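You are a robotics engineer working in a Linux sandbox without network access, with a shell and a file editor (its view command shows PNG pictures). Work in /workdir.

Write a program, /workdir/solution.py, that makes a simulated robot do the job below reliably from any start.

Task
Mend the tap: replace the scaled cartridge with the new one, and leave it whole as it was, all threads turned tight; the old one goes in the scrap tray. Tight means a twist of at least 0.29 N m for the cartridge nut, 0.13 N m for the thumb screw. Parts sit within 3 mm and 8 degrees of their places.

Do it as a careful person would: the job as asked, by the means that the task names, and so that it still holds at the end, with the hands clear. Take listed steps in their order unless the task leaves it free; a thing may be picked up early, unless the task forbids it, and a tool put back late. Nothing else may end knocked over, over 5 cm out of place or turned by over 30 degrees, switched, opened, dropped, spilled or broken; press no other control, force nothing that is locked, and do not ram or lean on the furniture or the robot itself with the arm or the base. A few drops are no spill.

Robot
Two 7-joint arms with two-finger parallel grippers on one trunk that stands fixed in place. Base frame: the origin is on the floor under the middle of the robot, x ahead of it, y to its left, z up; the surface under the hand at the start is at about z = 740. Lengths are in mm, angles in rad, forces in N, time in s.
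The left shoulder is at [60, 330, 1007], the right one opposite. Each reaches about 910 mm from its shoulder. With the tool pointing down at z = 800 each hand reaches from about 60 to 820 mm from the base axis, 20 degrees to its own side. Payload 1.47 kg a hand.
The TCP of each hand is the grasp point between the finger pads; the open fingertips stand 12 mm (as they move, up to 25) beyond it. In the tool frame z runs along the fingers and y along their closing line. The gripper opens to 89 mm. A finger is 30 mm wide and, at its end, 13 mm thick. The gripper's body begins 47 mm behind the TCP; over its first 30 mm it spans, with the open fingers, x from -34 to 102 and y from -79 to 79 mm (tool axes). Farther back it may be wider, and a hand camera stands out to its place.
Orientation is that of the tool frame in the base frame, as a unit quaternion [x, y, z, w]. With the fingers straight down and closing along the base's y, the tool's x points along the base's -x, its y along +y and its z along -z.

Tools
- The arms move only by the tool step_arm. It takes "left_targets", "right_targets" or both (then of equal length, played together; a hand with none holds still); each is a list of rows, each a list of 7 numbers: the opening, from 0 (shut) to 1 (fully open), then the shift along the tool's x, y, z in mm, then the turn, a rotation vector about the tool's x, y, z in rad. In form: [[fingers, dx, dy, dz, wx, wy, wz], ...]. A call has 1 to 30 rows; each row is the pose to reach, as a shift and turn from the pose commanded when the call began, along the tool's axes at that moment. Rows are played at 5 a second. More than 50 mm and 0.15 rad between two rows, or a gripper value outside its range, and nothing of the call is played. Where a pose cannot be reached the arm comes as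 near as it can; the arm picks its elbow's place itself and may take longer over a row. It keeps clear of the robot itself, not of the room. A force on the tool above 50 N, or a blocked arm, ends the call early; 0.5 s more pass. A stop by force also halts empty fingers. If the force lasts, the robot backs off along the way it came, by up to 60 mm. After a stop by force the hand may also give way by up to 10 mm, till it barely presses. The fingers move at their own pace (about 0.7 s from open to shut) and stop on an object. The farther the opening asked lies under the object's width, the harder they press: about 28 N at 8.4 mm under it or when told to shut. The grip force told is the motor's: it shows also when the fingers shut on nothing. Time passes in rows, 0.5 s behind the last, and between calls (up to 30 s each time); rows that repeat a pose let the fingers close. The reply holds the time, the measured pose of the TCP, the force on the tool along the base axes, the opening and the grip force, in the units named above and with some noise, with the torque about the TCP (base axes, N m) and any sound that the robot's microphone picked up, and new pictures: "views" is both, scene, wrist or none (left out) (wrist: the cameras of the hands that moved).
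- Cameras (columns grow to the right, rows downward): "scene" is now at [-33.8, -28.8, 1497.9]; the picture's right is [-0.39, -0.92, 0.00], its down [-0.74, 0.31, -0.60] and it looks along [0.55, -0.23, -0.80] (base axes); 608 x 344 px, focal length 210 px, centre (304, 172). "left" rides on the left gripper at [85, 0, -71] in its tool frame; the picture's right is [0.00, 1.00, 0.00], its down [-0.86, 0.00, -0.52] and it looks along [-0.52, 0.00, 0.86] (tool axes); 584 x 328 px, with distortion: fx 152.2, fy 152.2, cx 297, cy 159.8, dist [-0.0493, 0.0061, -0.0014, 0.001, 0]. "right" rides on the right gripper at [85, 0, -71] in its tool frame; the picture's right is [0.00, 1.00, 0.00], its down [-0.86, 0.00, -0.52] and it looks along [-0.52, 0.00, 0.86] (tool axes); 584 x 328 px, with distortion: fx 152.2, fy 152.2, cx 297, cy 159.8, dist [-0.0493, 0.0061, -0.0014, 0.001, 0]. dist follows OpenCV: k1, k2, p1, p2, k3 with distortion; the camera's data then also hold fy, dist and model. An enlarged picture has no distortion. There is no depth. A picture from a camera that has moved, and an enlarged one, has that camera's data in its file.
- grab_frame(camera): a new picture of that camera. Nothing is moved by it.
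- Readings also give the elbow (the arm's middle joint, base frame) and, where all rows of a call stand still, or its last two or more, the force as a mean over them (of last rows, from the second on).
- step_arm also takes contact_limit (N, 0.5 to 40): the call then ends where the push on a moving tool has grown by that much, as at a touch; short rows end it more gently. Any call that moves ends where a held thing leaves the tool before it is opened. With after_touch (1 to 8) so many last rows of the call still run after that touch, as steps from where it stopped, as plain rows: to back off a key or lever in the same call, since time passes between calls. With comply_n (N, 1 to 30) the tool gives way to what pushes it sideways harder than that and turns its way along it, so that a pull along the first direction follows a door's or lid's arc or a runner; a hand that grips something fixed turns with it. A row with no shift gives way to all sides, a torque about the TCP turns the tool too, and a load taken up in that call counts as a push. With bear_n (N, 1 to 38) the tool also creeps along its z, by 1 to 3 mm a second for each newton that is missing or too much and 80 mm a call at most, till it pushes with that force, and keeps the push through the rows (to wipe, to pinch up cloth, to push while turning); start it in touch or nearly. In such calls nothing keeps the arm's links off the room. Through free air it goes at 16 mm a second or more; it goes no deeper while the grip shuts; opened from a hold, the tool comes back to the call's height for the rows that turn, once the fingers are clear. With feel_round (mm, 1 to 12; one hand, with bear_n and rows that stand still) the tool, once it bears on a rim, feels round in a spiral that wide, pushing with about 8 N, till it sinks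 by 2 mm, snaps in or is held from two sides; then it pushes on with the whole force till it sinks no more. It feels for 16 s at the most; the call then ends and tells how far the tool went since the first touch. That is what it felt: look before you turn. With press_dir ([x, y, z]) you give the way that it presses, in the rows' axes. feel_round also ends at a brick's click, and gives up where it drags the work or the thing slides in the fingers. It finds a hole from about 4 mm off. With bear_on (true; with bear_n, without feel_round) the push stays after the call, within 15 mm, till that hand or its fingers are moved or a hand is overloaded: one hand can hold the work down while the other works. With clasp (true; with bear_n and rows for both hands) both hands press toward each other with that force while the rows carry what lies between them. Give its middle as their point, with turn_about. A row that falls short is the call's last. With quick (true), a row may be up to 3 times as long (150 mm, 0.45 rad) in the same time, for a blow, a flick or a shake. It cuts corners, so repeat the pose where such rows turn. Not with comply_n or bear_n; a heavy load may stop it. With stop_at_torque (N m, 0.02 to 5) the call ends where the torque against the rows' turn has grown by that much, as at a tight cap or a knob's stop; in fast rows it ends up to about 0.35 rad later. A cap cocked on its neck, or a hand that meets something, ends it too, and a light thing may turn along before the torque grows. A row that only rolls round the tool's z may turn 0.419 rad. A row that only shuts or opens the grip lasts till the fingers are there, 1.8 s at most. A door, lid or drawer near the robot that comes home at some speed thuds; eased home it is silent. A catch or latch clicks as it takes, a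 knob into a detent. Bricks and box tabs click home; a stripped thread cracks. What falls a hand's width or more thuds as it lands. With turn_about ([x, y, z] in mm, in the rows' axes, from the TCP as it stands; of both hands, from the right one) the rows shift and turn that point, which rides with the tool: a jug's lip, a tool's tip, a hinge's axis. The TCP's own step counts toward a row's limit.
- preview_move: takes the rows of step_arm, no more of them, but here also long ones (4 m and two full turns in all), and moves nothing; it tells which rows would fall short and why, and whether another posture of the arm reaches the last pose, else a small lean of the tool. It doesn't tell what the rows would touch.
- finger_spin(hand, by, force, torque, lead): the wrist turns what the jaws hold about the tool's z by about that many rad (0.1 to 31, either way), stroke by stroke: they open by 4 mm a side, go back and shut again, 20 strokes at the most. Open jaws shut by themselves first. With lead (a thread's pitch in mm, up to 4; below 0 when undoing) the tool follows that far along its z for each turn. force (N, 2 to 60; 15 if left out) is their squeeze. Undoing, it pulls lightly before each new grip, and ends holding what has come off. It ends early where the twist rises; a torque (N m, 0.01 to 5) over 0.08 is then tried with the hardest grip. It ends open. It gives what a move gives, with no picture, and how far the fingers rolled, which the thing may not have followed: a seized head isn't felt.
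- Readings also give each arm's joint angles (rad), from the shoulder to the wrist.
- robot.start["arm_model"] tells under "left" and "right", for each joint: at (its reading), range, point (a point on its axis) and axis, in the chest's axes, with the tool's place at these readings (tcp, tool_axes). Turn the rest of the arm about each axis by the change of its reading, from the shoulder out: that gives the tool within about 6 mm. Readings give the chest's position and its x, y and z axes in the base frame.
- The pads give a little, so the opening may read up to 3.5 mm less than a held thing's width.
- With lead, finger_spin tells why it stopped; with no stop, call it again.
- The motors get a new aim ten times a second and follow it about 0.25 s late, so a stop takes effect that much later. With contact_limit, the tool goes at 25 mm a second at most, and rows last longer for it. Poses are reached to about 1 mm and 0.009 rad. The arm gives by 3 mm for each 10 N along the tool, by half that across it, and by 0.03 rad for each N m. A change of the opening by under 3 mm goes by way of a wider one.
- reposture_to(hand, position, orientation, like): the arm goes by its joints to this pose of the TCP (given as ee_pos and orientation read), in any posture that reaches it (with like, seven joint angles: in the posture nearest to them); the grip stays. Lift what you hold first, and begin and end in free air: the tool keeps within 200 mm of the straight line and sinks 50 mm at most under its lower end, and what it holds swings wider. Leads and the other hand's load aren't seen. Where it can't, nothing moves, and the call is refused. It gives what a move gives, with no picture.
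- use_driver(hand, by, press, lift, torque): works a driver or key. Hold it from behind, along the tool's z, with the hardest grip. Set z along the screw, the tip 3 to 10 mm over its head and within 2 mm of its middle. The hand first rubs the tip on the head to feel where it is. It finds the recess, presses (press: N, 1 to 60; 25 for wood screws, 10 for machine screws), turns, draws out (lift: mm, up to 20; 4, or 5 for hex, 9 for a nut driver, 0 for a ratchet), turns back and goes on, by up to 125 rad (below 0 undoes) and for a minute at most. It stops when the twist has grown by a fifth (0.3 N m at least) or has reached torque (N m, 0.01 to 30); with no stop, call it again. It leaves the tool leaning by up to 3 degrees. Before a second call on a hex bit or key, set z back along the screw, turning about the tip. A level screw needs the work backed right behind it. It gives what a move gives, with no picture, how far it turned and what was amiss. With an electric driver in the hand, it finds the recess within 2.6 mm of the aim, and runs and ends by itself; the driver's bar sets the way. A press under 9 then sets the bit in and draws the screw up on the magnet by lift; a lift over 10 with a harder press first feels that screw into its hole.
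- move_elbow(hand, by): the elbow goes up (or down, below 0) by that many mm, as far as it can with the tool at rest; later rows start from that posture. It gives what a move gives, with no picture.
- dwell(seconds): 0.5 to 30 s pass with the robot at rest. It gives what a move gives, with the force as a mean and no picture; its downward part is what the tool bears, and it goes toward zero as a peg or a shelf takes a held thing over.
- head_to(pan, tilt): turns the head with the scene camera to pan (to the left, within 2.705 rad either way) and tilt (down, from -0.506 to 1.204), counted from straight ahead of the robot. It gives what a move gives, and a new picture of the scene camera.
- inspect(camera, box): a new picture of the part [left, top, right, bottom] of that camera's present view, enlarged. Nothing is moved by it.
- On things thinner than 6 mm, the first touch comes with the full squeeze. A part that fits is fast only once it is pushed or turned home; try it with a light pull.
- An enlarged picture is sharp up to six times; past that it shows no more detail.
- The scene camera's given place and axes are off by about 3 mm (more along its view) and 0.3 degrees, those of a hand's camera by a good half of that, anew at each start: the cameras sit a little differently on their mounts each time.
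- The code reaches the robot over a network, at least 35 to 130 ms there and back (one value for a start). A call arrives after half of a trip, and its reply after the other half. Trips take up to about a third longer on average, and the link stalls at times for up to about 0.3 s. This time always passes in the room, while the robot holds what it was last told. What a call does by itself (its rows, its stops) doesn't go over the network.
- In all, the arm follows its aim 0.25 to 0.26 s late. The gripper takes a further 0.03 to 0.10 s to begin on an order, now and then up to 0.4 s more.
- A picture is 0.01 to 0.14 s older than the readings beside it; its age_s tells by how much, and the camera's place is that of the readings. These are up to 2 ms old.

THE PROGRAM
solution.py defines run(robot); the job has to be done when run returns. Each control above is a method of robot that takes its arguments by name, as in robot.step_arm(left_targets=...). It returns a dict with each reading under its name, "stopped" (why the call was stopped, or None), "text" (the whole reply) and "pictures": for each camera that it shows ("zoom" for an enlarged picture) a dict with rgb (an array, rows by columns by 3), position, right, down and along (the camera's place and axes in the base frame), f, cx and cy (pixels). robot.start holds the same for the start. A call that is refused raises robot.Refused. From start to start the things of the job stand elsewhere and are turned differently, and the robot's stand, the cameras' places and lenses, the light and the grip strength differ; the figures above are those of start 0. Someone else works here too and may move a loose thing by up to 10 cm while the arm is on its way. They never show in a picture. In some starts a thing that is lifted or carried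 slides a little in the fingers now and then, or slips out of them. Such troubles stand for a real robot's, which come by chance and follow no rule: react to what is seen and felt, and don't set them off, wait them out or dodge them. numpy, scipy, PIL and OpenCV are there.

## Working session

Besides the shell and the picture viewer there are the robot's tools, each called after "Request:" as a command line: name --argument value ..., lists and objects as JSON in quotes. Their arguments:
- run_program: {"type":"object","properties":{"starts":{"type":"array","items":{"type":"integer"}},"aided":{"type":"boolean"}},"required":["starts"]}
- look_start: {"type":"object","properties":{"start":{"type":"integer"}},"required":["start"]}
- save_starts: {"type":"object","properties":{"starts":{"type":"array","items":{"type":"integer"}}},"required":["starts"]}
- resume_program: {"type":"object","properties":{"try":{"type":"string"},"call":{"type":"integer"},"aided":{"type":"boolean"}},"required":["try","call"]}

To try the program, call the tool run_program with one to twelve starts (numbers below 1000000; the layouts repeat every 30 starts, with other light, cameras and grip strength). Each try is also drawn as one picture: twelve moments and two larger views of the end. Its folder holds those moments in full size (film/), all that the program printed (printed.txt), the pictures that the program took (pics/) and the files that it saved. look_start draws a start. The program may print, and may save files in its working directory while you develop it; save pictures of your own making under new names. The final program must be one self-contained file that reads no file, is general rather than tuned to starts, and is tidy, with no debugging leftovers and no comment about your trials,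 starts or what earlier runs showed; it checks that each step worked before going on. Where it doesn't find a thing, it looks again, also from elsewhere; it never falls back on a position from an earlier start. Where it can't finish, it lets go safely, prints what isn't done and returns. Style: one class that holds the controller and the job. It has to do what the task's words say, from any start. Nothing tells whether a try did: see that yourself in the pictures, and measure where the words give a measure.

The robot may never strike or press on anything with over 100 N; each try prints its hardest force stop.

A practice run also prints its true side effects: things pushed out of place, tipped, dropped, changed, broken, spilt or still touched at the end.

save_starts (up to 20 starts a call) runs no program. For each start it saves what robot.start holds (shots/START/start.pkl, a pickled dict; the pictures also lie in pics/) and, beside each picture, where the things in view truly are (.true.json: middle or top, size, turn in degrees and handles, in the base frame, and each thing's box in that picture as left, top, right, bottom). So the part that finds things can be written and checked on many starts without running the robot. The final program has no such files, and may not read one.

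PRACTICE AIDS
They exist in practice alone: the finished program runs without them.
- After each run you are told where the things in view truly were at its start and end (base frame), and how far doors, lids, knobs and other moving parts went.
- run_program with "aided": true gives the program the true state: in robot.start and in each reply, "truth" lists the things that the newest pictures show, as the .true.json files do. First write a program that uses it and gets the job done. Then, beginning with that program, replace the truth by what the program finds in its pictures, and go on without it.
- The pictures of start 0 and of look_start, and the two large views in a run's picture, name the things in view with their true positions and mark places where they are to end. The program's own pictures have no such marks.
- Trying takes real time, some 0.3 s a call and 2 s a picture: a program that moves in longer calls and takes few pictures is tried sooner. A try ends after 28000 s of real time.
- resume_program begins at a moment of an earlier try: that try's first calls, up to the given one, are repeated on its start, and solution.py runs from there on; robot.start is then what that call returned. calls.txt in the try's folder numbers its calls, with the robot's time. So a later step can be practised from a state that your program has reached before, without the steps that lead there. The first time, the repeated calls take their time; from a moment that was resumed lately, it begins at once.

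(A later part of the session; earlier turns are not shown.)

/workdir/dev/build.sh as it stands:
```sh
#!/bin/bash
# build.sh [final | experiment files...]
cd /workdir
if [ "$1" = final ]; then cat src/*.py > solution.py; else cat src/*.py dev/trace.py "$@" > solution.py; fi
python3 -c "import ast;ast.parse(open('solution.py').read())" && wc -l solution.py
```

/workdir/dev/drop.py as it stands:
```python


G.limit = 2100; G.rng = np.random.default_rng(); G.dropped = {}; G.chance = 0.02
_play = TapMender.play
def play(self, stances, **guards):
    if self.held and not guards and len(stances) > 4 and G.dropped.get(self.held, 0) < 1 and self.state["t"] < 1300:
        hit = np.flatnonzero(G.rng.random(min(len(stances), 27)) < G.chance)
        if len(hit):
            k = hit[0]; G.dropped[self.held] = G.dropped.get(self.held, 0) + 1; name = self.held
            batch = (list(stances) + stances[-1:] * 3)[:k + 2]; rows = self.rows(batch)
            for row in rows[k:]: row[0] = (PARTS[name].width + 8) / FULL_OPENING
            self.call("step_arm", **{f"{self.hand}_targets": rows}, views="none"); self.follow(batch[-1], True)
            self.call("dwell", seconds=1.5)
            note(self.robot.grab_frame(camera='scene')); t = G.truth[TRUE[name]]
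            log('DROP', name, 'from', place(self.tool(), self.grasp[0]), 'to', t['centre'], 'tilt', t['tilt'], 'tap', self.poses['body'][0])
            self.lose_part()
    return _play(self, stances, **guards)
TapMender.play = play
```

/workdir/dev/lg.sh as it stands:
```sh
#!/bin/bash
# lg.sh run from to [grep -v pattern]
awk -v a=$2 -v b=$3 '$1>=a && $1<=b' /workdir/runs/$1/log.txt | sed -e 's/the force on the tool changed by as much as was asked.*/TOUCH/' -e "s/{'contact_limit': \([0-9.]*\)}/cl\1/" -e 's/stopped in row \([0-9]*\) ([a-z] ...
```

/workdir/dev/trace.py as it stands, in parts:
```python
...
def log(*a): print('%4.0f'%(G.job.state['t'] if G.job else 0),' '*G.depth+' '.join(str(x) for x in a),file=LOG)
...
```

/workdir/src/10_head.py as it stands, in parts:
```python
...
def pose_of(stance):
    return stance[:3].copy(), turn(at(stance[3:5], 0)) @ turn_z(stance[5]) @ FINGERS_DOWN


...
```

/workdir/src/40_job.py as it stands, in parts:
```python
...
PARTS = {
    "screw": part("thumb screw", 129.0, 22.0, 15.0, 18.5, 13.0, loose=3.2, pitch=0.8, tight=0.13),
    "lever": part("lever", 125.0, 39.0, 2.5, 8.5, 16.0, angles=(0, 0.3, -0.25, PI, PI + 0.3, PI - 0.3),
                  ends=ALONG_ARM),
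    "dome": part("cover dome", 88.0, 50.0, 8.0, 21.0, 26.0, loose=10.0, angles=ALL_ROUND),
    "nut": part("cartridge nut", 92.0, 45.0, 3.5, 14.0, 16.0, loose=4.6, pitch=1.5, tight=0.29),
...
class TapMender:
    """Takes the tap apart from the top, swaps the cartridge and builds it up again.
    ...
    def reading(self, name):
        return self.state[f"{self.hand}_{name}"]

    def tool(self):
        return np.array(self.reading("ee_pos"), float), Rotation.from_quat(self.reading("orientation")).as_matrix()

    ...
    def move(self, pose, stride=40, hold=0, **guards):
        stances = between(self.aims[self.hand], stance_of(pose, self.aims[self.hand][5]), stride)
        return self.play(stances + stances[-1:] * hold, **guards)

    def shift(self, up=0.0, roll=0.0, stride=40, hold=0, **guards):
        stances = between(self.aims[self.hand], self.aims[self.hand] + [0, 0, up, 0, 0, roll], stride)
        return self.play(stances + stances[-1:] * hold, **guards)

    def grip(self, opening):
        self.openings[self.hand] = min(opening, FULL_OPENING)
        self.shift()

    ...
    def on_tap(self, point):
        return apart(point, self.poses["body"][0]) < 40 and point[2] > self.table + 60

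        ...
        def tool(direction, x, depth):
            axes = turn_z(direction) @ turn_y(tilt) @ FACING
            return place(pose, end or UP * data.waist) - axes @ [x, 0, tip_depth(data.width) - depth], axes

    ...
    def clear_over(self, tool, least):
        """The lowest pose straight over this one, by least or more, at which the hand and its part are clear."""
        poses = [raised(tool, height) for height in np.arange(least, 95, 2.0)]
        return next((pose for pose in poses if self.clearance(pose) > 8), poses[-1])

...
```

```bash
cd /workdir; cat > dev/drop3.py <<'E'

G.chance = 0.012; G.caught = set()
_lift = TapMender.lift
def lift(self):
    name = self.held
    if name in ("nut", "dome", "lever") and self.on_tap(self.tool()[0]) and name not in G.caught and G.rng.random() < {"nut": 0.7}.get(name, 0.25):
        G.caught.add(name); top = self.clear_over(pose_of(self.aims[self.hand]), 15)
        up = G.rng.uniform(8, 20) if name != "dome" else G.rng.uniform(22, 36)
        self.shift(up=up if name != "lever" else up / 2, stride=6); self.held = None
        self.grip(PARTS[name].width + 8); self.shift(up=G.rng.uniform(0, 8) + (10 if name != "dome" else 0)); self.grip(0); self.held = name
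        log('CATCH', name, self.reading('width')); print('CATCH', name, self.reading('width'))
        self.move(top, stride=6, contact_limit=35)
    return _lift(self)
TapMender.lift = lift
E
dev/build.sh dev/drop.py dev/drop3.py
```

```text
1999 solution.py
```

Request:
run_program --starts '[130,131,132,133,134,135,136,137,138,139,140,141]' --aided true

```text
start 130: the program ran to its end; ended at 886 s after 452 calls; force stops 0; side effects: none; picture: runs/038_start130/film.png
truly, at the start (base frame, mm): new cartridge middle [606.0, 207.0, 787.0], turned 167.0 degrees; tap lever middle [513.0, 0.0, 873.0], turned -90.0 degrees; cover dome middle [547.0, 0.0, 846.0], turned -90.0 degrees; thumb screw middle [547.0, 0.0, 881.0], turned -90.0 degrees; scrap top [560.0, -175.0, 744.0], turned -70.0 degrees; tap kit board middle [519.0, 250.0, 754.0], turned -77.0 degrees; mixer tap middle [512.0, 0.0, 790.0], turned -90.0 degrees; scrap tray middle [560.0, -175.0, 755.0], turned -70.0 degrees
truly, at the end (base frame, mm): new cartridge middle [545.0, 0.0, 848.0], turned -90.0 degrees; tap lever middle [513.0, 0.0, 873.0], turned -90.0 degrees; cover dome middle [547.0, 0.0, 846.0], turned -90.0 degrees; thumb screw middle [547.0, 0.0, 881.0], turned -151.0 degrees; scaled cartridge middle [561.0, -175.0, 777.0], turned -90.0 degrees; scrap top [562.0, -175.0, 744.0], turned -70.0 degrees; clip pack middle [462.0, 590.0, 749.0], turned -86.0 degrees; brown site box right inner wall middle [454.0, 699.0, 741.0], turned to 0.0 degrees (shut 90.0, open 0.0); brown site box right front ear middle [372.0, 762.0, 741.0], turned to -0.0 degrees (shut 90.0, open 0.0); brown site box right wall top middle [454.0, 728.0, 741.0], turned to 0.0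 degrees (shut 90.0, open 0.0); brown site box right outer wall middle [454.0, 757.0, 741.0], turned to 0.0 degrees (shut 90.0, open 0.0); olive pack middle [572.0, 590.0, 749.0], turned -86.0 degrees
truly, parts that move: brown site box right inner wall turns from 90 (shut) to 0 (open) degrees: 0 at the start, 0 to 0 on the way, 0 at the end; brown site box right front ear turns from 90 (shut) to 0 (open) degrees: -0 at the start, -0 to -0 on the way, -0 at the end; brown site box right wall top turns from 90 (shut) to 0 (open) degrees: 0 at the start, 0 to 0 on the way, 0 at the end; brown site box right outer wall turns from 90 (shut) to 0 (open) degrees: 0 at the start, 0 to 0 on the way, 0 at the end
Trying to take off the thumb screw: the thumb screw slipped out of the fingers.
Trying to take off the cartridge nut: the cartridge nut slipped out of the fingers.
The tap is mended.
t 886 cpu 146 pics 97

start 131: the program ran to its end; ended at 1371 s after 630 calls; force stops 0; side effects: none; picture: runs/038_start131/film.png
truly, at the start (base frame, mm): new cartridge middle [399.0, 387.0, 773.0], turned -96.0 degrees; tap lever middle [463.0, 0.0, 873.0], turned -90.0 degrees; cover dome middle [497.0, 0.0, 846.0], turned -90.0 degrees; thumb screw middle [497.0, 0.0, 881.0], turned -90.0 degrees; scrap top [506.0, -224.0, 744.0], turned -99.0 degrees; scrap tray middle [506.0, -224.0, 755.0], turned -99.0 degrees; mixer tap middle [462.0, 0.0, 790.0], turned -90.0 degrees; tap kit board middle [450.0, 260.0, 754.0], turned -60.0 degrees; tap leaflet middle [723.0, 65.0, 873.0], turned -84.0 degrees
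truly, at the end (base frame, mm): new cartridge middle [496.0, 0.0, 848.0], turned -89.0 degrees; tap lever middle [463.0, -1.0, 873.0], turned -89.0 degrees; cover dome middle [497.0, 0.0, 846.0], turned 115.0 degrees; thumb screw middle [497.0, 0.0, 881.0], turned 36.0 degrees; scaled cartridge middle [505.0, -225.0, 777.0], turned -92.0 degrees; scrap top [506.0, -224.0, 744.0], turned -99.0 degrees; clip pack middle [412.0, 590.0, 749.0], turned -86.0 degrees; brown site box right inner wall middle [404.0, 699.0, 741.0], turned to 0.0 degrees (shut 90.0, open 0.0); brown site box right wall top middle [404.0, 728.0, 741.0], turned to 0.0 degrees (shut 90.0, open 0.0); olive pack middle [522.0, 590.0, 749.0], turned -86.0 degrees; brown site box right front ear middle [322.0, 762.0, 741.0], turned to -0.0 degrees (shut 90.0, open 0.0); brown site box right outer wall middle [404.0, 757.0, 741.0], turned to 0.0 degrees (shut 90.0, open 0.0)
truly, parts that move: brown site box right inner wall turns from 90 (shut) to 0 (open) degrees: 0 at the start, 0 to 0 on the way, 0 at the end; brown site box right wall top turns from 90 (shut) to 0 (open) degrees: 0 at the start, 0 to 0 on the way, 0 at the end; brown site box right front ear turns from 90 (shut) to 0 (open) degrees: -0 at the start, -0 to -0 on the way, -0 at the end; brown site box right outer wall turns from 90 (shut) to 0 (open) degrees: 0 at the start, 0 to 0 on the way, 0 at the end; brown site box right back ear turns from 90 (shut) to 0 (open) degrees: 0 at the start, 0 to 0 on the way, 0 at the end; brown site box right lid wing turns from 90 (shut) to 0 (open) degrees: 0 at the start, 0 to 0 on the way, 0 at the end
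Trying to take off the thumb screw: the thumb screw slipped out of the fingers.
Trying to take off the lever: the lever slipped out of the fingers.
CATCH dome 9.0
Trying to take off the cover dome: the cover dome slipped out of the fingers.
Trying to take off the cover dome: the cover dome slipped out of the fingers.
CATCH nut 12.6
Trying to take off the cartridge nut: the cartridge nut slipped out of the fingers.
Trying to fit the cartridge nut: the cartridge nut slipped out of the fingers.
Trying to fit the lever: the fingers had no room at the lever.
The tap is mended.
t 1371 cpu 310 pics 152

start 132: the program ran to its end; ended at 1766 s after 947 calls; force stops 0; side effects: none; picture: runs/038_start132/film.png
truly, at the start (base frame, mm): new cartridge middle [482.0, 131.0, 787.0], turned -168.0 degrees; tap lever middle [563.0, -50.0, 873.0], turned -90.0 degrees; cover dome middle [597.0, -50.0, 846.0], turned -90.0 degrees; thumb screw middle [597.0, -50.0, 881.0], turned -90.0 degrees; scrap top [618.0, -214.0, 744.0], turned -83.0 degrees; tap kit board middle [491.0, 169.0, 754.0], turned -87.0 degrees; mixer tap middle [562.0, -50.0, 790.0], turned -90.0 degrees
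truly, at the end (base frame, mm): new cartridge middle [595.0, -49.0, 848.0], turned -90.0 degrees; tap lever middle [562.0, -50.0, 872.0], turned -90.0 degrees; cover dome middle [597.0, -50.0, 846.0], turned 54.0 degrees; thumb screw middle [123.0, 170.0, 57.0], turned 109.0 degrees; scaled cartridge middle [619.0, -216.0, 777.0], turned -96.0 degrees; scrap top [620.0, -217.0, 744.0], turned -81.0 degrees; clip pack middle [512.0, 540.0, 749.0], turned -86.0 degrees; brown site box right front ear middle [422.0, 712.0, 741.0], turned to -0.0 degrees (shut 90.0, open 0.0); brown site box right inner wall middle [504.0, 649.0, 741.0], turned to 0.0 degrees (shut 90.0, open 0.0); brown site box right wall top middle [504.0, 678.0, 741.0], turned to 0.0 degrees (shut 90.0, open 0.0); brown site box right outer wall middle [504.0, 707.0, 741.0], turned to 0.0 degrees (shut 90.0, open 0.0)
truly, parts that move: brown site box right front ear turns from 90 (shut) to 0 (open) degrees: -0 at the start, -0 to -0 on the way, -0 at the end; brown site box right inner wall turns from 90 (shut) to 0 (open) degrees: 0 at the start, 0 to 0 on the way, 0 at the end; brown site box right wall top turns from 90 (shut) to 0 (open) degrees: 0 at the start, 0 to 0 on the way, 0 at the end; brown site box right outer wall turns from 90 (shut) to 0 (open) degrees: 0 at the start, 0 to 0 on the way, 0 at the end; brown site box right back ear turns from 90 (shut) to 0 (open) degrees: 0 at the start, 0 to 0 on the way, 0 at the end; brown site box right lid wing turns from 90 (shut) to 0 (open) degrees: 0 at the start, 0 to 0 on the way, 0 at the end
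CATCH lever 0.0
Trying to take off the lever: the lever slipped out of the fingers.
Trying to take off the cartridge nut: the cartridge nut slipped out of the fingers.
Trying to fit the new cartridge: the new cartridge slipped out of the fingers.
Trying to fit the cover dome: the cover dome slipped out of the fingers.
Trying to fasten the lever with the thumb screw: the thumb screw slipped out of the fingers.
Trying to fasten the lever with the thumb screw: the thumb screw was not found.
Trying to fasten the lever with the thumb screw: the thumb screw was not found.
Trying to fasten the lever with the thumb screw: the thumb screw was not found.
Trying to fasten the lever with the thumb screw: the thumb screw was not found.
Trying to fasten the lever with the thumb screw: the thumb screw was not found.
Trying to fasten the lever with the thumb screw: the thumb screw was not found.
Trying to fasten the lever with the thumb screw: the thumb screw was not found.
Trying to fasten the lever with the thumb screw: the thumb screw was not found.
Trying to fasten the lever with the thumb screw: the thumb screw was not found.
Trying to fasten the lever with the thumb screw: the thumb screw was not found.
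Trying to fasten the lever with the thumb screw: the thumb screw was not found.
Not done: fasten the lever with the thumb screw.
t 1766 cpu 473 pics 415

start 133: the program ran to its end; ended at 963 s after 457 calls; force stops 0; side effects: none; picture: runs/038_start133/film.png
truly, at the start (base frame, mm): new cartridge middle [470.0, 217.0, 787.0], turned 74.0 degrees; tap lever middle [563.0, -100.0, 873.0], turned -90.0 degrees; cover dome middle [597.0, -100.0, 846.0], turned -90.0 degrees; thumb screw middle [597.0, -100.0, 881.0], turned -90.0 degrees; scrap top [605.0, -295.0, 744.0], turned -83.0 degrees; tap kit board middle [506.0, 173.0, 754.0], turned -106.0 degrees; mixer tap middle [562.0, -100.0, 790.0], turned -90.0 degrees
truly, at the end (base frame, mm): new cartridge middle [596.0, -100.0, 848.0], turned -92.0 degrees; tap lever middle [563.0, -100.0, 873.0], turned -90.0 degrees; cover dome middle [597.0, -100.0, 846.0], turned -90.0 degrees; thumb screw middle [597.0, -100.0, 881.0], turned 136.0 degrees; scaled cartridge middle [607.0, -297.0, 777.0], turned -82.0 degrees; scrap top [605.0, -295.0, 744.0], turned -83.0 degrees; brown site box right front ear middle [423.0, 662.0, 741.0], turned to -0.0 degrees (shut 90.0, open 0.0); clip pack middle [512.0, 490.0, 749.0], turned -86.0 degrees; brown site box right inner wall middle [504.0, 599.0, 741.0], turned to 0.0 degrees (shut 90.0, open 0.0); brown site box right wall top middle [504.0, 628.0, 741.0], turned to 0.0 degrees (shut 90.0, open 0.0); brown site box right outer wall middle [504.0, 657.0, 741.0], turned to 0.0 degrees (shut 90.0, open 0.0); brown site box front wall middle [421.0, 780.0, 741.0], turned to 0.0 degrees (shut 90.0, open 0.0)
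truly, parts that move: brown site box right front ear turns from 90 (shut) to 0 (open) degrees: -0 at the start, -0 to -0 on the way, -0 at the end; brown site box right inner wall turns from 90 (shut) to 0 (open) degrees: 0 at the start, 0 to 0 on the way, 0 at the end; brown site box right wall top turns from 90 (shut) to 0 (open) degrees: 0 at the start, 0 to 0 on the way, 0 at the end; brown site box right outer wall turns from 90 (shut) to 0 (open) degrees: 0 at the start, 0 to 0 on the way, 0 at the end; brown site box front wall turns from 90 (shut) to 0 (open) degrees: 0 at the start, 0 to 0 on the way, 0 at the end; brown site box right back ear turns from 90 (shut) to 0 (open) degrees: 0 at the start, 0 to 0 on the way, 0 at the end; brown site box right lid wing turns from 90 (shut) to 0 (open) degrees: 0 at the start, 0 to 0 on the way, 0 at the end; brown site box back wall turns from 90 (shut) to 0 (open) degrees: -0 at the start, -0 to -0 on the way, -0 at the end
Trying to take off the lever: the lever slipped out of the fingers.
CATCH nut 13.2
Trying to take off the cartridge nut: the cartridge nut slipped out of the fingers.
Trying to fit the new cartridge: the new cartridge slipped out of the fingers.
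The tap is mended.
t 963 cpu 219 pics 105

start 134: the program ran to its end; ended at 1306 s after 592 calls; force stops 0; side effects: none; picture: runs/038_start134/film.png
truly, at the start (base frame, mm): new cartridge middle [667.0, 309.0, 773.0], turned -143.0 degrees; tap lever middle [563.0, 0.0, 873.0], turned -90.0 degrees; cover dome middle [597.0, 0.0, 846.0], turned -90.0 degrees; thumb screw middle [597.0, 0.0, 881.0], turned -90.0 degrees; scrap top [611.0, -199.0, 744.0], turned -91.0 degrees; mixer tap middle [562.0, 0.0, 790.0], turned -90.0 degrees; tap kit board middle [572.0, 250.0, 754.0], turned -77.0 degrees; scrap tray middle [611.0, -199.0, 755.0], turned -91.0 degrees
truly, at the end (base frame, mm): new cartridge middle [595.0, 0.0, 848.0], turned -92.0 degrees; tap lever middle [563.0, 1.0, 873.0], turned -91.0 degrees; cover dome middle [597.0, 0.0, 846.0], turned 34.0 degrees; thumb screw middle [597.0, 0.0, 881.0], turned -147.0 degrees; scaled cartridge middle [613.0, -198.0, 777.0], turned -94.0 degrees; scrap top [611.0, -199.0, 744.0], turned -91.0 degrees; clip pack middle [512.0, 590.0, 749.0], turned -86.0 degrees; brown site box right front ear middle [423.0, 762.0, 741.0], turned to -0.0 degrees (shut 90.0, open 0.0); brown site box right inner wall middle [504.0, 699.0, 741.0], turned to 0.0 degrees (shut 90.0, open 0.0); brown site box right wall top middle [504.0, 728.0, 741.0], turned to 0.0 degrees (shut 90.0, open 0.0)
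truly, parts that move: brown site box right front ear turns from 90 (shut) to 0 (open) degrees: -0 at the start, -0 to -0 on the way, -0 at the end; brown site box right inner wall turns from 90 (shut) to 0 (open) degrees: 0 at the start, 0 to 0 on the way, 0 at the end; brown site box right wall top turns from 90 (shut) to 0 (open) degrees: 0 at the start, 0 to 0 on the way, 0 at the end
Trying to take off the cover dome: the cover dome slipped out of the fingers.
CATCH nut 12.4
Trying to take off the cartridge nut: the cartridge nut slipped out of the fingers.
Trying to put the old cartridge in the scrap tray: the old cartridge slipped out of the fingers.
Trying to fit the cartridge nut: the cartridge nut slipped out of the fingers.
Trying to fit the lever: the lever slipped out of the fingers.
Trying to fasten the lever with the thumb screw: the thumb screw slipped out of the fingers.
The tap is mended.
t 1306 cpu 354 pics 149

start 135: the program ran to its end; ended at 1492 s after 648 calls; force stops 0; side effects: none; picture: runs/038_start135/film.png
truly, at the start (base frame, mm): new cartridge middle [426.0, 197.0, 787.0], turned -9.0 degrees; tap lever middle [463.0, 50.0, 873.0], turned -90.0 degrees; cover dome middle [497.0, 50.0, 846.0], turned -90.0 degrees; thumb screw middle [497.0, 50.0, 881.0], turned -90.0 degrees; scrap top [523.0, -215.0, 744.0], turned -84.0 degrees; scrap tray middle [523.0, -215.0, 755.0], turned -84.0 degrees; mixer tap middle [462.0, 50.0, 790.0], turned -90.0 degrees; tap kit board middle [454.0, 305.0, 754.0], turned -82.0 degrees; tap leaflet middle [686.0, 163.0, 873.0], turned -91.0 degrees
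truly, at the end (base frame, mm): new cartridge middle [496.0, 50.0, 848.0], turned -90.0 degrees; tap lever middle [463.0, 50.0, 873.0], turned -90.0 degrees; cover dome middle [497.0, 51.0, 846.0], turned -90.0 degrees; thumb screw middle [497.0, 51.0, 881.0], turned 162.0 degrees; scaled cartridge middle [526.0, -231.0, 761.0], turned -90.0 degrees; scrap top [523.0, -219.0, 744.0], turned -86.0 degrees; clip pack middle [412.0, 640.0, 749.0], turned -86.0 degrees; brown site box right inner wall middle [404.0, 749.0, 741.0], turned to 0.0 degrees (shut 90.0, open 0.0); olive pack middle [522.0, 640.0, 749.0], turned -86.0 degrees; brown site box right wall top middle [404.0, 778.0, 741.0], turned to 0.0 degrees (shut 90.0, open 0.0); brown site box right front ear middle [322.0, 812.0, 741.0], turned to -0.0 degrees (shut 90.0, open 0.0)
truly, parts that move: brown site box right inner wall turns from 90 (shut) to 0 (open) degrees: 0 at the start, 0 to 0 on the way, 0 at the end; brown site box right wall top turns from 90 (shut) to 0 (open) degrees: 0 at the start, 0 to 0 on the way, 0 at the end; brown site box right front ear turns from 90 (shut) to 0 (open) degrees: -0 at the start, -0 to -0 on the way, -0 at the end
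Trying to take off the lever: the lever slipped out of the fingers.
CATCH nut 12.7
Trying to take off the cartridge nut: the cartridge nut slipped out of the fingers.
Trying to put the old cartridge in the scrap tray: the old cartridge slipped out of the fingers.
Trying to fit the new cartridge: the new cartridge slipped out of the fingers.
Trying to fit the cartridge nut: the cartridge nut slipped out of the fingers.
The tap is mended.
t 1492 cpu 393 pics 181

start 136: the program ran to its end; ended at 1128 s after 551 calls; force stops 0; side effects: none; picture: runs/038_start136/film.png
truly, at the start (base frame, mm): new cartridge middle [555.0, 231.0, 787.0], turned -88.0 degrees; tap lever middle [513.0, -50.0, 873.0], turned -90.0 degrees; cover dome middle [547.0, -50.0, 846.0], turned -90.0 degrees; thumb screw middle [547.0, -50.0, 881.0], turned -90.0 degrees; scrap top [556.0, -319.0, 744.0], turned -111.0 degrees; scrap tray middle [556.0, -319.0, 755.0], turned -111.0 degrees; mixer tap middle [512.0, -50.0, 790.0], turned -90.0 degrees; tap kit board middle [556.0, 207.0, 754.0], turned -91.0 degrees
truly, at the end (base frame, mm): new cartridge middle [546.0, -50.0, 848.0], turned -92.0 degrees; tap lever middle [513.0, -46.0, 873.0], turned -97.0 degrees; cover dome middle [547.0, -50.0, 846.0], turned -90.0 degrees; thumb screw middle [547.0, -50.0, 881.0], turned 118.0 degrees; scaled cartridge middle [550.0, -315.0, 777.0], turned -83.0 degrees; scrap top [556.0, -319.0, 744.0], turned -111.0 degrees; clip pack middle [462.0, 540.0, 749.0], turned -86.0 degrees; brown site box right front ear middle [372.0, 712.0, 741.0], turned to -0.0 degrees (shut 90.0, open 0.0); brown site box right inner wall middle [454.0, 649.0, 741.0], turned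 to 0.0 degrees (shut 90.0, open 0.0); brown site box right wall top middle [454.0, 678.0, 741.0], turned to 0.0 degrees (shut 90.0, open 0.0); brown site box right outer wall middle [454.0, 707.0, 741.0], turned to 0.0 degrees (shut 90.0, open 0.0); olive pack middle [572.0, 540.0, 749.0], turned -86.0 degrees
truly, parts that move: brown site box right front ear turns from 90 (shut) to 0 (open) degrees: -0 at the start, -0 to -0 on the way, -0 at the end; brown site box right inner wall turns from 90 (shut) to 0 (open) degrees: 0 at the start, 0 to 0 on the way, 0 at the end; brown site box right wall top turns from 90 (shut) to 0 (open) degrees: 0 at the start, 0 to 0 on the way, 0 at the end; brown site box right outer wall turns from 90 (shut) to 0 (open) degrees: 0 at the start, 0 to 0 on the way, 0 at the end
Trying to take off the lever: the lever slipped out of the fingers.
CATCH nut 0.0
Trying to take off the cartridge nut: the cartridge nut slipped out of the fingers.
Trying to fasten the lever with the thumb screw: the thumb screw slipped out of the fingers.
Trying to fasten the lever with the thumb screw: the thumb screw slipped out of the fingers.
The tap is mended.
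t 1128 cpu 262 pics 138

start 137: the program ran to its end; ended at 2117 s after 628 calls; force stops 0; side effects: none; picture: runs/038_start137/film.png
truly, at the start (base frame, mm): new cartridge middle [432.0, 132.0, 756.0], turned 12.0 degrees; tap lever middle [513.0, 50.0, 873.0], turned -90.0 degrees; cover dome middle [547.0, 50.0, 846.0], turned -90.0 degrees; thumb screw middle [547.0, 50.0, 881.0], turned -90.0 degrees; scrap top [559.0, -152.0, 744.0], turned -75.0 degrees; tap kit board middle [472.0, 298.0, 754.0], turned -81.0 degrees; mixer tap middle [512.0, 50.0, 790.0], turned -90.0 degrees; scrap tray middle [559.0, -152.0, 755.0], turned -75.0 degrees
truly, at the end (base frame, mm): new cartridge middle [398.0, -39.0, 773.0], turned 163.0 degrees; tap lever middle [308.0, 89.0, 751.0], turned -7.0 degrees; cartridge nut middle [547.0, 50.0, 843.0], turned -90.0 degrees; cover dome middle [547.0, 50.0, 846.0], turned -90.0 degrees; thumb screw middle [445.0, 221.0, 769.0], turned 2.0 degrees; scaled cartridge middle [546.0, 50.0, 848.0], turned -90.0 degrees; scrap top [559.0, -152.0, 744.0], turned -75.0 degrees; clip pack middle [462.0, 640.0, 749.0], turned -86.0 degrees; scrap tray middle [559.0, -152.0, 755.0], turned -75.0 degrees; mixer tap middle [512.0, 50.0, 790.0], turned -90.0 degrees; brown site box right inner wall middle [454.0, 749.0, 741.0], turned to 0.0 degrees (shut 90.0, open 0.0)
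truly, parts that move: brown site box right inner wall turns from 90 (shut) to 0 (open) degrees: 0 at the start, 0 to 0 on the way, 0 at the end; brown site box right front ear turns from 90 (shut) to 0 (open) degrees: -0 at the start, -0 to -0 on the way, -0 at the end
CATCH lever 0.2
Trying to take off the lever: the lever slipped out of the fingers.
Trying to take off the lever: the lever slipped out of the fingers.
Trying to take off the lever: the lever was not found.
Trying to take off the lever: the lever was not found.
Trying to take off the lever: the lever was not found.
Trying to take off the lever: the lever was not found.
Trying to take off the lever: the lever was not found.
Trying to take off the lever: the lever was not found.
Trying to take off the lever: the lever was not found.
Trying to take off the lever: the lever was not found.
 stances, **guards)
  File "solution.py", line 843, in play
    stopped = self.call("step_arm", views="none", **targets, **guards)["stopped"]
              ~~~~~~~~~^^^^^^^^^^^^^^^^^^^^^^^^^^^^^^^^^^^^^^^^^^^^^^^
  File "solution.py", line 1939, in call
    if self.state['t']>G.limit: raise SystemError('too long')
                                ^^^^^^^^^^^^^^^^^^^^^^^^^^^^^
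SystemError: too long

t 2117 cpu 1325 pics 333

start 138: the program ran to its end; ended at 1444 s after 634 calls; force stops 0; side effects: none; picture: runs/038_start138/film.png
truly, at the start (base frame, mm): new cartridge middle [449.0, 230.0, 787.0], turned 49.0 degrees; tap lever middle [413.0, -50.0, 873.0], turned -90.0 degrees; cover dome middle [447.0, -50.0, 846.0], turned -90.0 degrees; thumb screw middle [447.0, -50.0, 881.0], turned -90.0 degrees; scrap top [496.0, -255.0, 744.0], turned -63.0 degrees; tap kit board middle [401.0, 239.0, 754.0], turned -101.0 degrees; mixer tap middle [412.0, -50.0, 790.0], turned -90.0 degrees; tap leaflet middle [632.0, 56.0, 873.0], turned -87.0 degrees; scrap tray middle [496.0, -255.0, 755.0], turned -63.0 degrees
truly, at the end (base frame, mm): new cartridge middle [446.0, -49.0, 848.0], turned -88.0 degrees; tap lever middle [414.0, -50.0, 873.0], turned -88.0 degrees; cover dome middle [447.0, -50.0, 846.0], turned -90.0 degrees; thumb screw middle [447.0, -50.0, 881.0], turned 71.0 degrees; scaled cartridge middle [487.0, -262.0, 763.0], turned -60.0 degrees; scrap top [490.0, -264.0, 744.0], turned -61.0 degrees; clip pack middle [362.0, 540.0, 749.0], turned -86.0 degrees; brown site box right inner wall middle [354.0, 649.0, 741.0], turned to 0.0 degrees (shut 90.0, open 0.0); brown site box right wall top middle [354.0, 678.0, 741.0], turned to 0.0 degrees (shut 90.0, open 0.0); olive pack middle [472.0, 540.0, 749.0], turned -86.0 degrees; brown site box right front ear middle [272.0, 712.0, 741.0], turned to -0.0 degrees (shut 90.0, open 0.0); brown site box right outer wall middle [354.0, 707.0, 741.0], turned to 0.0 degrees (shut 90.0, open 0.0); brown site box right back ear middle [435.0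, 712.0, 741.0], turned to 0.0 degrees (shut 90.0, open 0.0)
truly, parts that move: brown site box right inner wall turns from 90 (shut) to 0 (open) degrees: 0 at the start, 0 to 0 on the way, 0 at the end; brown site box right wall top turns from 90 (shut) to 0 (open) degrees: 0 at the start, 0 to 0 on the way, 0 at the end; brown site box right front ear turns from 90 (shut) to 0 (open) degrees: -0 at the start, -0 to -0 on the way, -0 at the end; brown site box right outer wall turns from 90 (shut) to 0 (open) degrees: 0 at the start, 0 to 0 on the way, 0 at the end; brown site box right back ear turns from 90 (shut) to 0 (open) degrees: 0 at the start, 0 to 0 on the way, 0 at the end; brown site box right lid wing turns from 90 (shut) to 0 (open) degrees: 0 at the start, 0 to 0 on the way, 0 at the end; brown site box back wall turns from 90 (shut) to 0 (open) degrees: -0 at the start, -0 to -0 on the way, -0 at the end; brown site box lid turns from 90 (shut) to 0 (open) degrees: -0 at the start, -0 to -0 on the way, -0 at the end
Trying to take off the thumb screw: the thumb screw slipped out of the fingers.
Trying to take off the lever: the lever slipped out of the fingers.
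CATCH nut 11.3
Trying to take off the cartridge nut: the cartridge nut slipped out of the fingers.
Trying to put the old cartridge in the scrap tray: the old cartridge slipped out of the fingers.
Trying to put the old cartridge in the scrap tray: the fingers had no room at the old cartridge.
Trying to put the old cartridge in the scrap tray: the fingers had no room at the old cartridge.
Trying to put the old cartridge in the scrap tray: the fingers had no room at the old cartridge.
Trying to put the old cartridge in the scrap tray: the fingers did not close on the old cartridge.
The tap is mended.
t 1444 cpu 375 pics 156

start 139: the program ran to its end; ended at 1488 s after 603 calls; force stops 0; side effects: mt scrap was pushed out of place; picture: runs/038_start139/film.png
truly, at the start (base frame, mm): new cartridge middle [626.0, 467.0, 773.0], turned 70.0 degrees; tap lever middle [513.0, 100.0, 873.0], turned -90.0 degrees; cover dome middle [547.0, 100.0, 846.0], turned -90.0 degrees; thumb screw middle [547.0, 100.0, 881.0], turned -90.0 degrees; scrap top [578.0, -108.0, 744.0], turned -96.0 degrees; tap kit board middle [434.0, 330.0, 754.0], turned -89.0 degrees; mixer tap middle [512.0, 100.0, 790.0], turned -90.0 degrees
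truly, at the end (base frame, mm): new cartridge middle [546.0, 100.0, 848.0], turned -92.0 degrees; tap lever middle [513.0, 101.0, 873.0], turned -92.0 degrees; cover dome middle [547.0, 100.0, 846.0], turned -90.0 degrees; thumb screw middle [547.0, 100.0, 881.0], turned -69.0 degrees; scaled cartridge middle [560.0, -258.0, 768.0], turned -59.0 degrees; scrap top [588.0, -283.0, 753.0], turned 16.0 degrees; clip pack middle [462.0, 690.0, 749.0], turned -86.0 degrees; tap kit board middle [434.0, 330.0, 754.0], turned -89.0 degrees; beaded copper tee middle [394.0, -834.0, 769.0], turned -90.0 degrees
truly, parts that move: brown site box right inner wall turns from 90 (shut) to 0 (open) degrees: 0 at the start, 0 to 0 on the way, 0 at the end; brown site box right wall top turns from 90 (shut) to 0 (open) degrees: 0 at the start, 0 to 0 on the way, 0 at the end; brown site box right back ear turns from 90 (shut) to 0 (open) degrees: 0 at the start, 0 to 0 on the way, 0 at the end; brown site box right lid wing turns from 90 (shut) to 0 (open) degrees: 0 at the start, 0 to 0 on the way, 0 at the end; brown site box right outer wall turns from 90 (shut) to 0 (open) degrees: 0 at the start, 0 to 0 on the way, 0 at the end
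Trying to take off the thumb screw: the thumb screw slipped out of the fingers.
Trying to take off the thumb screw: the fingers had no room at the thumb screw.
Trying to take off the thumb screw: the fingers had no room at the thumb screw.
Trying to take off the lever: the lever slipped out of the fingers.
CATCH nut 12.8
Trying to take off the cartridge nut: the cartridge nut slipped out of the fingers.
Trying to put the old cartridge in the scrap tray: the old cartridge slipped out of the fingers.
Trying to put the old cartridge in the scrap tray: the fingers had no room at the old cartridge.
Trying to put the old cartridge in the scrap tray: the fingers had no room at the old cartridge.
Trying to put the old cartridge in the scrap tray: the fingers had no room at the old cartridge.
Trying to put the old cartridge in the scrap tray: the fingers had no room at the old cartridge.
Trying to put the old cartridge in the scrap tray: the scrap tray was not found.
The tap is mended.
t 1488 cpu 459 pics 148

start 140: the program ran to its end; ended at 1392 s after 669 calls; force stops 0; side effects: none; picture: runs/038_start140/film.png
truly, at the start (base frame, mm): new cartridge middle [415.0, 33.0, 764.0], turned 0.0 degrees; tap lever middle [413.0, -50.0, 873.0], turned -90.0 degrees; cover dome middle [447.0, -50.0, 846.0], turned -90.0 degrees; thumb screw middle [447.0, -50.0, 881.0], turned -90.0 degrees; scrap top [464.0, -306.0, 744.0], turned -107.0 degrees; mixer tap middle [412.0, -50.0, 790.0], turned -90.0 degrees; scrap tray middle [464.0, -306.0, 755.0], turned -107.0 degrees; tap leaflet middle [656.0, -90.0, 873.0], turned -93.0 degrees; tap kit board middle [325.0, 183.0, 754.0], turned -87.0 degrees
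truly, at the end (base frame, mm): new cartridge middle [446.0, -49.0, 848.0], turned -90.0 degrees; tap lever middle [413.0, -49.0, 873.0], turned -91.0 degrees; cover dome middle [447.0, -50.0, 846.0], turned -90.0 degrees; thumb screw middle [447.0, -50.0, 881.0], turned 56.0 degrees; scaled cartridge middle [464.0, -309.0, 763.0], turned -109.0 degrees; scrap top [463.0, -308.0, 744.0], turned -106.0 degrees; clip pack middle [362.0, 540.0, 749.0], turned -86.0 degrees; brown site box right inner wall middle [354.0, 649.0, 741.0], turned to 0.0 degrees (shut 90.0, open 0.0); brown site box right wall top middle [354.0, 678.0, 741.0], turned to 0.0 degrees (shut 90.0, open 0.0); olive pack middle [472.0, 540.0, 749.0], turned -86.0 degrees; brown site box right front ear middle [272.0, 712.0, 741.0], turned to -0.0 degrees (shut 90.0, open 0.0); brown site box right outer wall middle [354.0, 707.0, 741.0], turned to 0.0 degrees (shut 90.0, open 0.0); brown site box right back ear middle [435.0, 712.0, 741.0], turned to 0.0 degrees (shut 90.0, open 0.0)
truly, parts that move: brown site box right inner wall turns from 90 (shut) to 0 (open) degrees: 0 at the start, 0 to 0 on the way, 0 at the end; brown site box right wall top turns from 90 (shut) to 0 (open) degrees: 0 at the start, 0 to 0 on the way, 0 at the end; brown site box right front ear turns from 90 (shut) to 0 (open) degrees: -0 at the start, -0 to -0 on the way, -0 at the end; brown site box right outer wall turns from 90 (shut) to 0 (open) degrees: 0 at the start, 0 to 0 on the way, 0 at the end; brown site box right back ear turns from 90 (shut) to 0 (open) degrees: 0 at the start, 0 to 0 on the way, 0 at the end
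Trying to check the new cartridge: the new cartridge slipped out of the fingers.
CATCH lever 0.0
Trying to take off the lever: the lever slipped out of the fingers.
CATCH nut 11.8
Trying to take off the cartridge nut: the cartridge nut slipped out of the fingers.
Trying to put the old cartridge in the scrap tray: the old cartridge slipped out of the fingers.
Trying to fit the lever: the lever slipped out of the fingers.
Trying to fasten the lever with the thumb screw: the thumb screw slipped out of the fingers.
The tap is mended.
t 1392 cpu 359 pics 176

start 141: the program ran to its end; ended at 892 s after 438 calls; force stops 0; side effects: none; picture: runs/038_start141/film.png
truly, at the start (base frame, mm): new cartridge middle [464.0, 352.0, 773.0], turned -15.0 degrees; tap lever middle [463.0, 0.0, 873.0], turned -90.0 degrees; cover dome middle [497.0, 0.0, 846.0], turned -90.0 degrees; thumb screw middle [497.0, 0.0, 881.0], turned -90.0 degrees; scrap top [513.0, -173.0, 744.0], turned -113.0 degrees; tap kit board middle [388.0, 226.0, 754.0], turned -91.0 degrees; mixer tap middle [462.0, 0.0, 790.0], turned -90.0 degrees; scrap tray middle [513.0, -173.0, 755.0], turned -113.0 degrees
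truly, at the end (base frame, mm): new cartridge middle [496.0, 0.0, 848.0], turned -91.0 degrees; tap lever middle [463.0, 0.0, 873.0], turned -91.0 degrees; cover dome middle [497.0, 0.0, 846.0], turned 76.0 degrees; thumb screw middle [497.0, 0.0, 881.0], turned 139.0 degrees; scaled cartridge middle [512.0, -182.0, 761.0], turned 57.0 degrees; scrap top [511.0, -179.0, 744.0], turned -110.0 degrees; clip pack middle [412.0, 590.0, 749.0], turned -86.0 degrees; brown site box right inner wall middle [404.0, 699.0, 741.0], turned to 0.0 degrees (shut 90.0, open 0.0); brown site box right wall top middle [404.0, 728.0, 741.0], turned to 0.0 degrees (shut 90.0, open 0.0); brown site box right front ear middle [323.0, 762.0, 741.0], turned to -0.0 degrees (shut 90.0, open 0.0); olive pack middle [522.0, 590.0, 749.0], turned -86.0 degrees; brown site box right outer wall middle [404.0, 757.0, 741.0], turned to 0.0 degrees (shut 90.0, open 0.0)
truly, parts that move: brown site box right inner wall turns from 90 (shut) to 0 (open) degrees: 0 at the start, 0 to 0 on the way, 0 at the end; brown site box right wall top turns from 90 (shut) to 0 (open) degrees: 0 at the start, 0 to 0 on the way, 0 at the end; brown site box right front ear turns from 90 (shut) to 0 (open) degrees: -0 at the start, -0 to -0 on the way, -0 at the end; brown site box right outer wall turns from 90 (shut) to 0 (open) degrees: 0 at the start, 0 to 0 on the way, 0 at the end; brown site box right back ear turns from 90 (shut) to 0 (open) degrees: 0 at the start, 0 to 0 on the way, 0 at the end; brown site box right lid wing turns from 90 (shut) to 0 (open) degrees: 0 at the start, 0 to 0 on the way, 0 at the end
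Trying to take off the cover dome: the cover dome slipped out of the fingers.
CATCH nut 0.0
Trying to take off the cartridge nut: the cartridge nut slipped out of the fingers.
Trying to put the old cartridge in the scrap tray: the old cartridge slipped out of the fingers.
The tap is mended.
t 892 cpu 129 pics 91
```

```bash
cd /workdir; grep DROP runs/038_start13[279]/log.txt | sed 's/  */ /g' | cut -c10-170; grep -n "DROP old" runs/038_start139/log.txt | cut -c1-20; t=$(grep "DROP old" runs/038_start139/log.txt | awk '{print $1}'); W=150 dev/lg.sh 038_start139 $t $((t+330)) ' spot \| any \|examine\|make_safe\|set_aside\|scrap_old\|> locate\|watch_tap' | sed -e 's/ \[[^]]*\] F/ F/' -e 's/ Mz [^ ]*//' | head -90
```

```text
start132/log.txt: 354 DROP nut from [566.2 0.4 903.9] to [580.0, 41.0, 759.0] tilt 154 tap [596.8 -49.7 739.8]
start132/log.txt: 658 DROP new from [481.7 129.2 769.1] to [481.0, 131.0, 787.0] tilt 0 tap [596.8 -49.7 739.8]
start132/log.txt: 864 DROP dome from [593.7 -55.8 906.5] to [532.0, -165.0, 765.0] tilt 90 tap [596.8 -49.7 739.8]
start132/log.txt:1102 DROP screw from [559.2 15.1 886.5] to [123.0, 170.0, 57.0] tilt 90 tap [596.8 -49.7 739.8]
start137/log.txt: 310 DROP lever from [367.4 80.9 765.3] to [310.0, 82.0, 752.0] tilt 90 tap [546.9 50.2 740.8]
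start139/log.txt: 172 DROP screw from [498.8 175.5 822.9] to [509.0, 167.0, 769.0] tilt 0 tap [546.9 100.1 739.8]
start139/log.txt: 390 DROP lever from [441.1 -35.3 762.8] to [405.0, -41.0, 747.0] tilt 6 tap [546.9 100.1 739.8]
start139/log.txt: 741 DROP old from [573.1 -91.8 798.9] to [560.0, -83.0, 762.0] tilt 90 tap [546.9 100.1 739.8]
534: 741     DROP ol
 741 DROP old from [573.1 -91.8 798.9] to [560.0, -83.0, 762.0] t90 tap [546.9 100.1 739.8]
 741 ! put_in_tray RuntimeError('the old cartridge slipped out of the fingers')
 741 ! park RuntimeError('the old cartridge slipped out of the fingers')
 744 . 23 r [570.9 -92.4 802.5] t0.00 y-0.52 F [-0.2, 0.5, 0.7] w 0.0 20.7 cl3 r12 TOUCH
 746 . 1 r [572. -92.4 803.1] t0.00 y-0.53 F [1.1, -1.0, 0.3] w 29.9 0.0 
 747 . 5 r [572.2 -93. 843.7] t0.00 y-0.52 F [0.2, 0.8, -0.3] w 29.9 0.1 
 752 . 23 r [302.8 -551.1 1099.7] t0.00 y-1.30 F [-0.2, -0.1, 0.7] w 88.9 0.0 
 757 . 19 l [548.4 100.6 1010.6] t0.01 y2.70 F [-0.3, -1.0, -0.1] w 89.0 0.0 
 762 . 19 l [301.2 551. 1097.5] t0.00 y1.30 F [-0.6, -0.7, -0.4] w 89.0 0.0 
 768 . 24 r [547.2 100.5 922.7] t0.00 y-1.30 F [0.7, 0.4, -0.1] w 88.9 0.1 
 772 . 9 r [551.6 102.9 916.3] t0.00 y-3.07 F [0.2, 0.3, 0.0] w 88.9 0.0 
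 781 . 21 r [417.9 -127.6 1121.7] t0.00 y-0.60 F [0.4, -0.4, -0.3] w 88.9 0.0 
 790 . 16 r [562.9 -64.9 843.8] t0.00 y-0.06 F [-0.4, 0.6, 0.4] w 88.9 0.1 
 795 . 13 r [557.9 -59.7 843.9] t0.00 y-3.30 F [0.1, -0.3, 0.3] w 88.9 0.1 
 806 . 26 r [300. -548.6 1100. ] t0.01 y-1.30 F [1.0, 0.7, 1.1] w 88.9 0.0 
 810 . 18 l [359.6 61.4 1151.1] t0.00 y0.00 F [0.4, 0.9, 0.6] w 89.0 0.1 
 820 . 18 l [299.8 550.5 1098.7] t0.00 y1.30 F [0.7, 1.3, 0.4] w 89.0 0.1 
 826 . 24 r [562.1 -68.9 844. ] t0.00 y-1.30 F [0.7, 0.2, 0.3] w 88.9 0.0 
 831 . 10 r [563.3 -61.9 844.9] t0.00 y-3.31 F [0.3, 0.3, 0.6] w 88.9 0.0 
 831 < locate ([570.4 -46.1 760.9] ln1.57 x3.00 z-1.70) ERR[0.8 1.2 -2.7] t90/90 dyaw 88
 831 > find_tray r
 844 . 24 r [417.8 -131.5 1121. ] t0.00 y-0.60 F [0.6, -1.0, -0.4] w 88.9 0.0 
 849 . 16 r [564.8 -79.6 819.1] t0.00 y-0.60 F [0.3, 0.3, -0.1] w 88.9 0.0 
 853 . 10 r [565.3 -78.2 839.5] t0.00 y-2.68 F [0.5, -0.5, -0.1] w 88.9 0.0 
 853 < locate ([569.7 -46.2 759.5] ln1.54 x-3.11 z-1.69) ERR[0.5 1. -2.9] t88/90 dyaw 98
 853 > pick_up r old ([569.7 -46.2 759.5] ln1.54 x-3.11 z-1.69)
 853 > make_room r old ([569.7 -46.2 759.5] ln1.54 x-3.11 z-1.69)
 853 > nudge r old ([569.7 -46.2 759.5] ln1.54 x-3.11 z-1.69)
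 887 . 17 r [551.4 -129.2 808. ] t0.00 y-0.26 F [0.1, -0.7, 0.3] w 0.1 22.5 
 888 . 4 r [550.8 -129.5 787.8] t0.00 y-0.26 F [-0.9, -0.3, -0.5] w 0.1 23.3 cl3 
 892 . 17 r [564. -82.1 787.7] t0.00 y-0.26 F [-0.8, -0.1, 1.2] w 0.1 22.7 cl6 
 894 . 5 r [563.4 -81.5 833.9] t0.00 y-0.26 F [0.3, -0.3, 0.4] w 0.1 23.5 
 894 ! pick_up RuntimeError('the fingers had no room at the old cartridge')
 895 . 1 r [563.6 -81.5 834.1] t0.00 y-0.26 F [0.1, -0.9, 0.0] w 30.0 0.0 
 896 . 5 r [563.6 -81.9 874.8] t0.00 y-0.26 F [-0.1, -0.3, -0.4] w 30.0 0.2 
 896 > find_tray r
 900 . 15 r [415.9 -131.1 1118.4] t0.01 y-0.60 F [0.4, -1.0, 0.0] w 88.8 0.1 
 907 . 17 r [579.9 -36.8 820.8] t0.00 y-0.60 F [0.6, -0.3, 0.2] w 88.8 0.0 
 912 . 10 r [575.7 -40.3 839.6] t0.00 y-2.63 F [-0.3, 0.3, -0.5] w 88.8 0.2 
 912 < locate ([578.9 -6.8 758.4] ln1.53 x-3.05 z-1.69) ERR[0.5 0.4 -3.8] t87/90 dyaw 102
 912 > pick_up r old ([578.9 -6.8 758.4] ln1.53 x-3.05 z-1.69)
 912 > make_room r old ([578.9 -6.8 758.4] ln1.53 x-3.05 z-1.69)
 912 > nudge r old ([578.9 -6.8 758.4] ln1.53 x-3.05 z-1.69)
 946 . 13 r [589.2 12.6 816.7] t0.00 y-1.83 F [-0.1, -0.2, 0.4] w 0.0 22.5 
 947 . 5 r [587.1 11.6 795.6] t0.00 y-1.83 F [0.3, 0.7, -0.5] w 0.0 23.3 cl3 
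 951 . 16 r [574.9 -34.3 796.7] t0.00 y-1.83 F [-1.1, 0.9, 0.6] w 0.0 21.8 cl6 
 952 . 5 r [575.7 -34.5 840. ] t0.00 y-1.83 F [-0.3, 0.0, 0.0] w 0.0 22.5 
 952 ! pick_up RuntimeError('the fingers had no room at the old cartridge')
 954 . 1 r [575.5 -34.3 840. ] t0.00 y-1.83 F [0.4, -1.1, 0.3] w 29.9 0.0 
 955 . 4 r [576.7 -34.8 882.8] t0.00 y-1.83 F [0.0, -0.1, 0.6] w 29.9 0.1 
 955 > find_tray r
 960 . 19 r [416.9 -130.1 1119.2] t0.00 y-0.60 F [-0.1, 0.0, 0.3] w 88.8 0.0 
 965 . 16 r [561.7 -83.1 818.5] t0.00 y-0.60 F [-0.2, -0.3, -0.4] w 88.8 0.1 
 970 . 13 r [550. -79. 846.7] t0.01 y-2.67 F [0.2, -0.3, 0.5] w 88.8 0.1 
 970 < locate ([570.1 -48.1 759.8] ln1.57 x-0.26 z-1.84) ERR[1.7 0. -3.7] t90/90 dyaw -90
 970 > pick_up r old ([570.1 -48.1 759.8] ln1.57 x-0.26 z-1.84)
 970 > make_room r old ([570.1 -48.1 759.8] ln1.57 x-0.26 z-1.84)
 970 > nudge r old ([570.1 -48.1 759.8] ln1.57 x-0.26 z-1.84)
 970 > unwind r
1003 . 13 r [442.7 -132.5 1050. ] t0.01 y-2.67 F [0.6, -0.2, 0.7] w 0.0 20.1 
1004 . move_elbow r [443. -132.4 1049.8] t0.01 y-2.67 F [-0.4, -0.1, 0.0] w 0.0 20.4 {'hand': 'right', 'by': 300
1008 . reposture_to r [443.1 -132.4 1049.9] t0.01 y-2.67 F [-0.7, 0.1, 0.4] w 0.0 20.2 {'hand': 'right', 'position'
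1012 . 20 r [553.9 -117.2 814.6] t0.60 y-3.93 F [-0.8, -0.8, 0.0] w 0.0 20.4 
1014 . 4 r [545.8 -109.5 800.7] t0.60 y-3.93 F [-0.1, 0.5, 0.0] w 0.0 20.4 cl3 
1018 . 16 r [579. -76.1 800.1] t0.60 y-3.93 F [-0.6, 1.2, -0.1] w 0.0 20.0 cl6 
1019 . 5 r [600.7 -88.8 836.8] t0.60 y-3.93 F [0.1, 0.7, -0.4] w 0.0 19.9 
1019 ! pick_up RuntimeError('the fingers had no room at the old cartridge')
1020 . 1 r [600.7 -88.7 836.8] t0.59 y-3.93 F [0.8, -0.9, -0.3] w 29.8 0.1 
1022 . 5 r [620.3 -100.8 870.5] t0.59 y-3.93 F [0.7, -0.3, 0.9] w 29.8 0.2 
1022 > find_tray r
1027 . 22 r [419.1 -130.4 1120.6] t0.00 y-0.60 F [0.5, -0.2, -0.6] w 88.3 0.1 
1033 . 17 r [589.8 -50.3 817.5] t0.00 y-0.60 F [-0.6, 0.5, -0.1] w 88.3 0.1 
1038 . 13 r [568.7 -42.7 845.6] t0.00 y-2.63 F [0.0, -0.1, -0.8] w 88.3 0.2 
1038 < locate ([574.4 -24.7 759.3] ln1.57 x-0.13 z-1.66) ERR[1.4 0.5 -4.1] t89/90 dyaw -92
1038 > pick_up r old ([574.4 -24.7 759.3] ln1.57 x-0.13 z-1.66)
1038 > make_room r old ([574.4 -24.7 759.3] ln1.57 x-0.13 z-1.66)
1038 > nudge r old ([574.4 -24.7 759.3] ln1.57 x-0.13 z-1.66)
```

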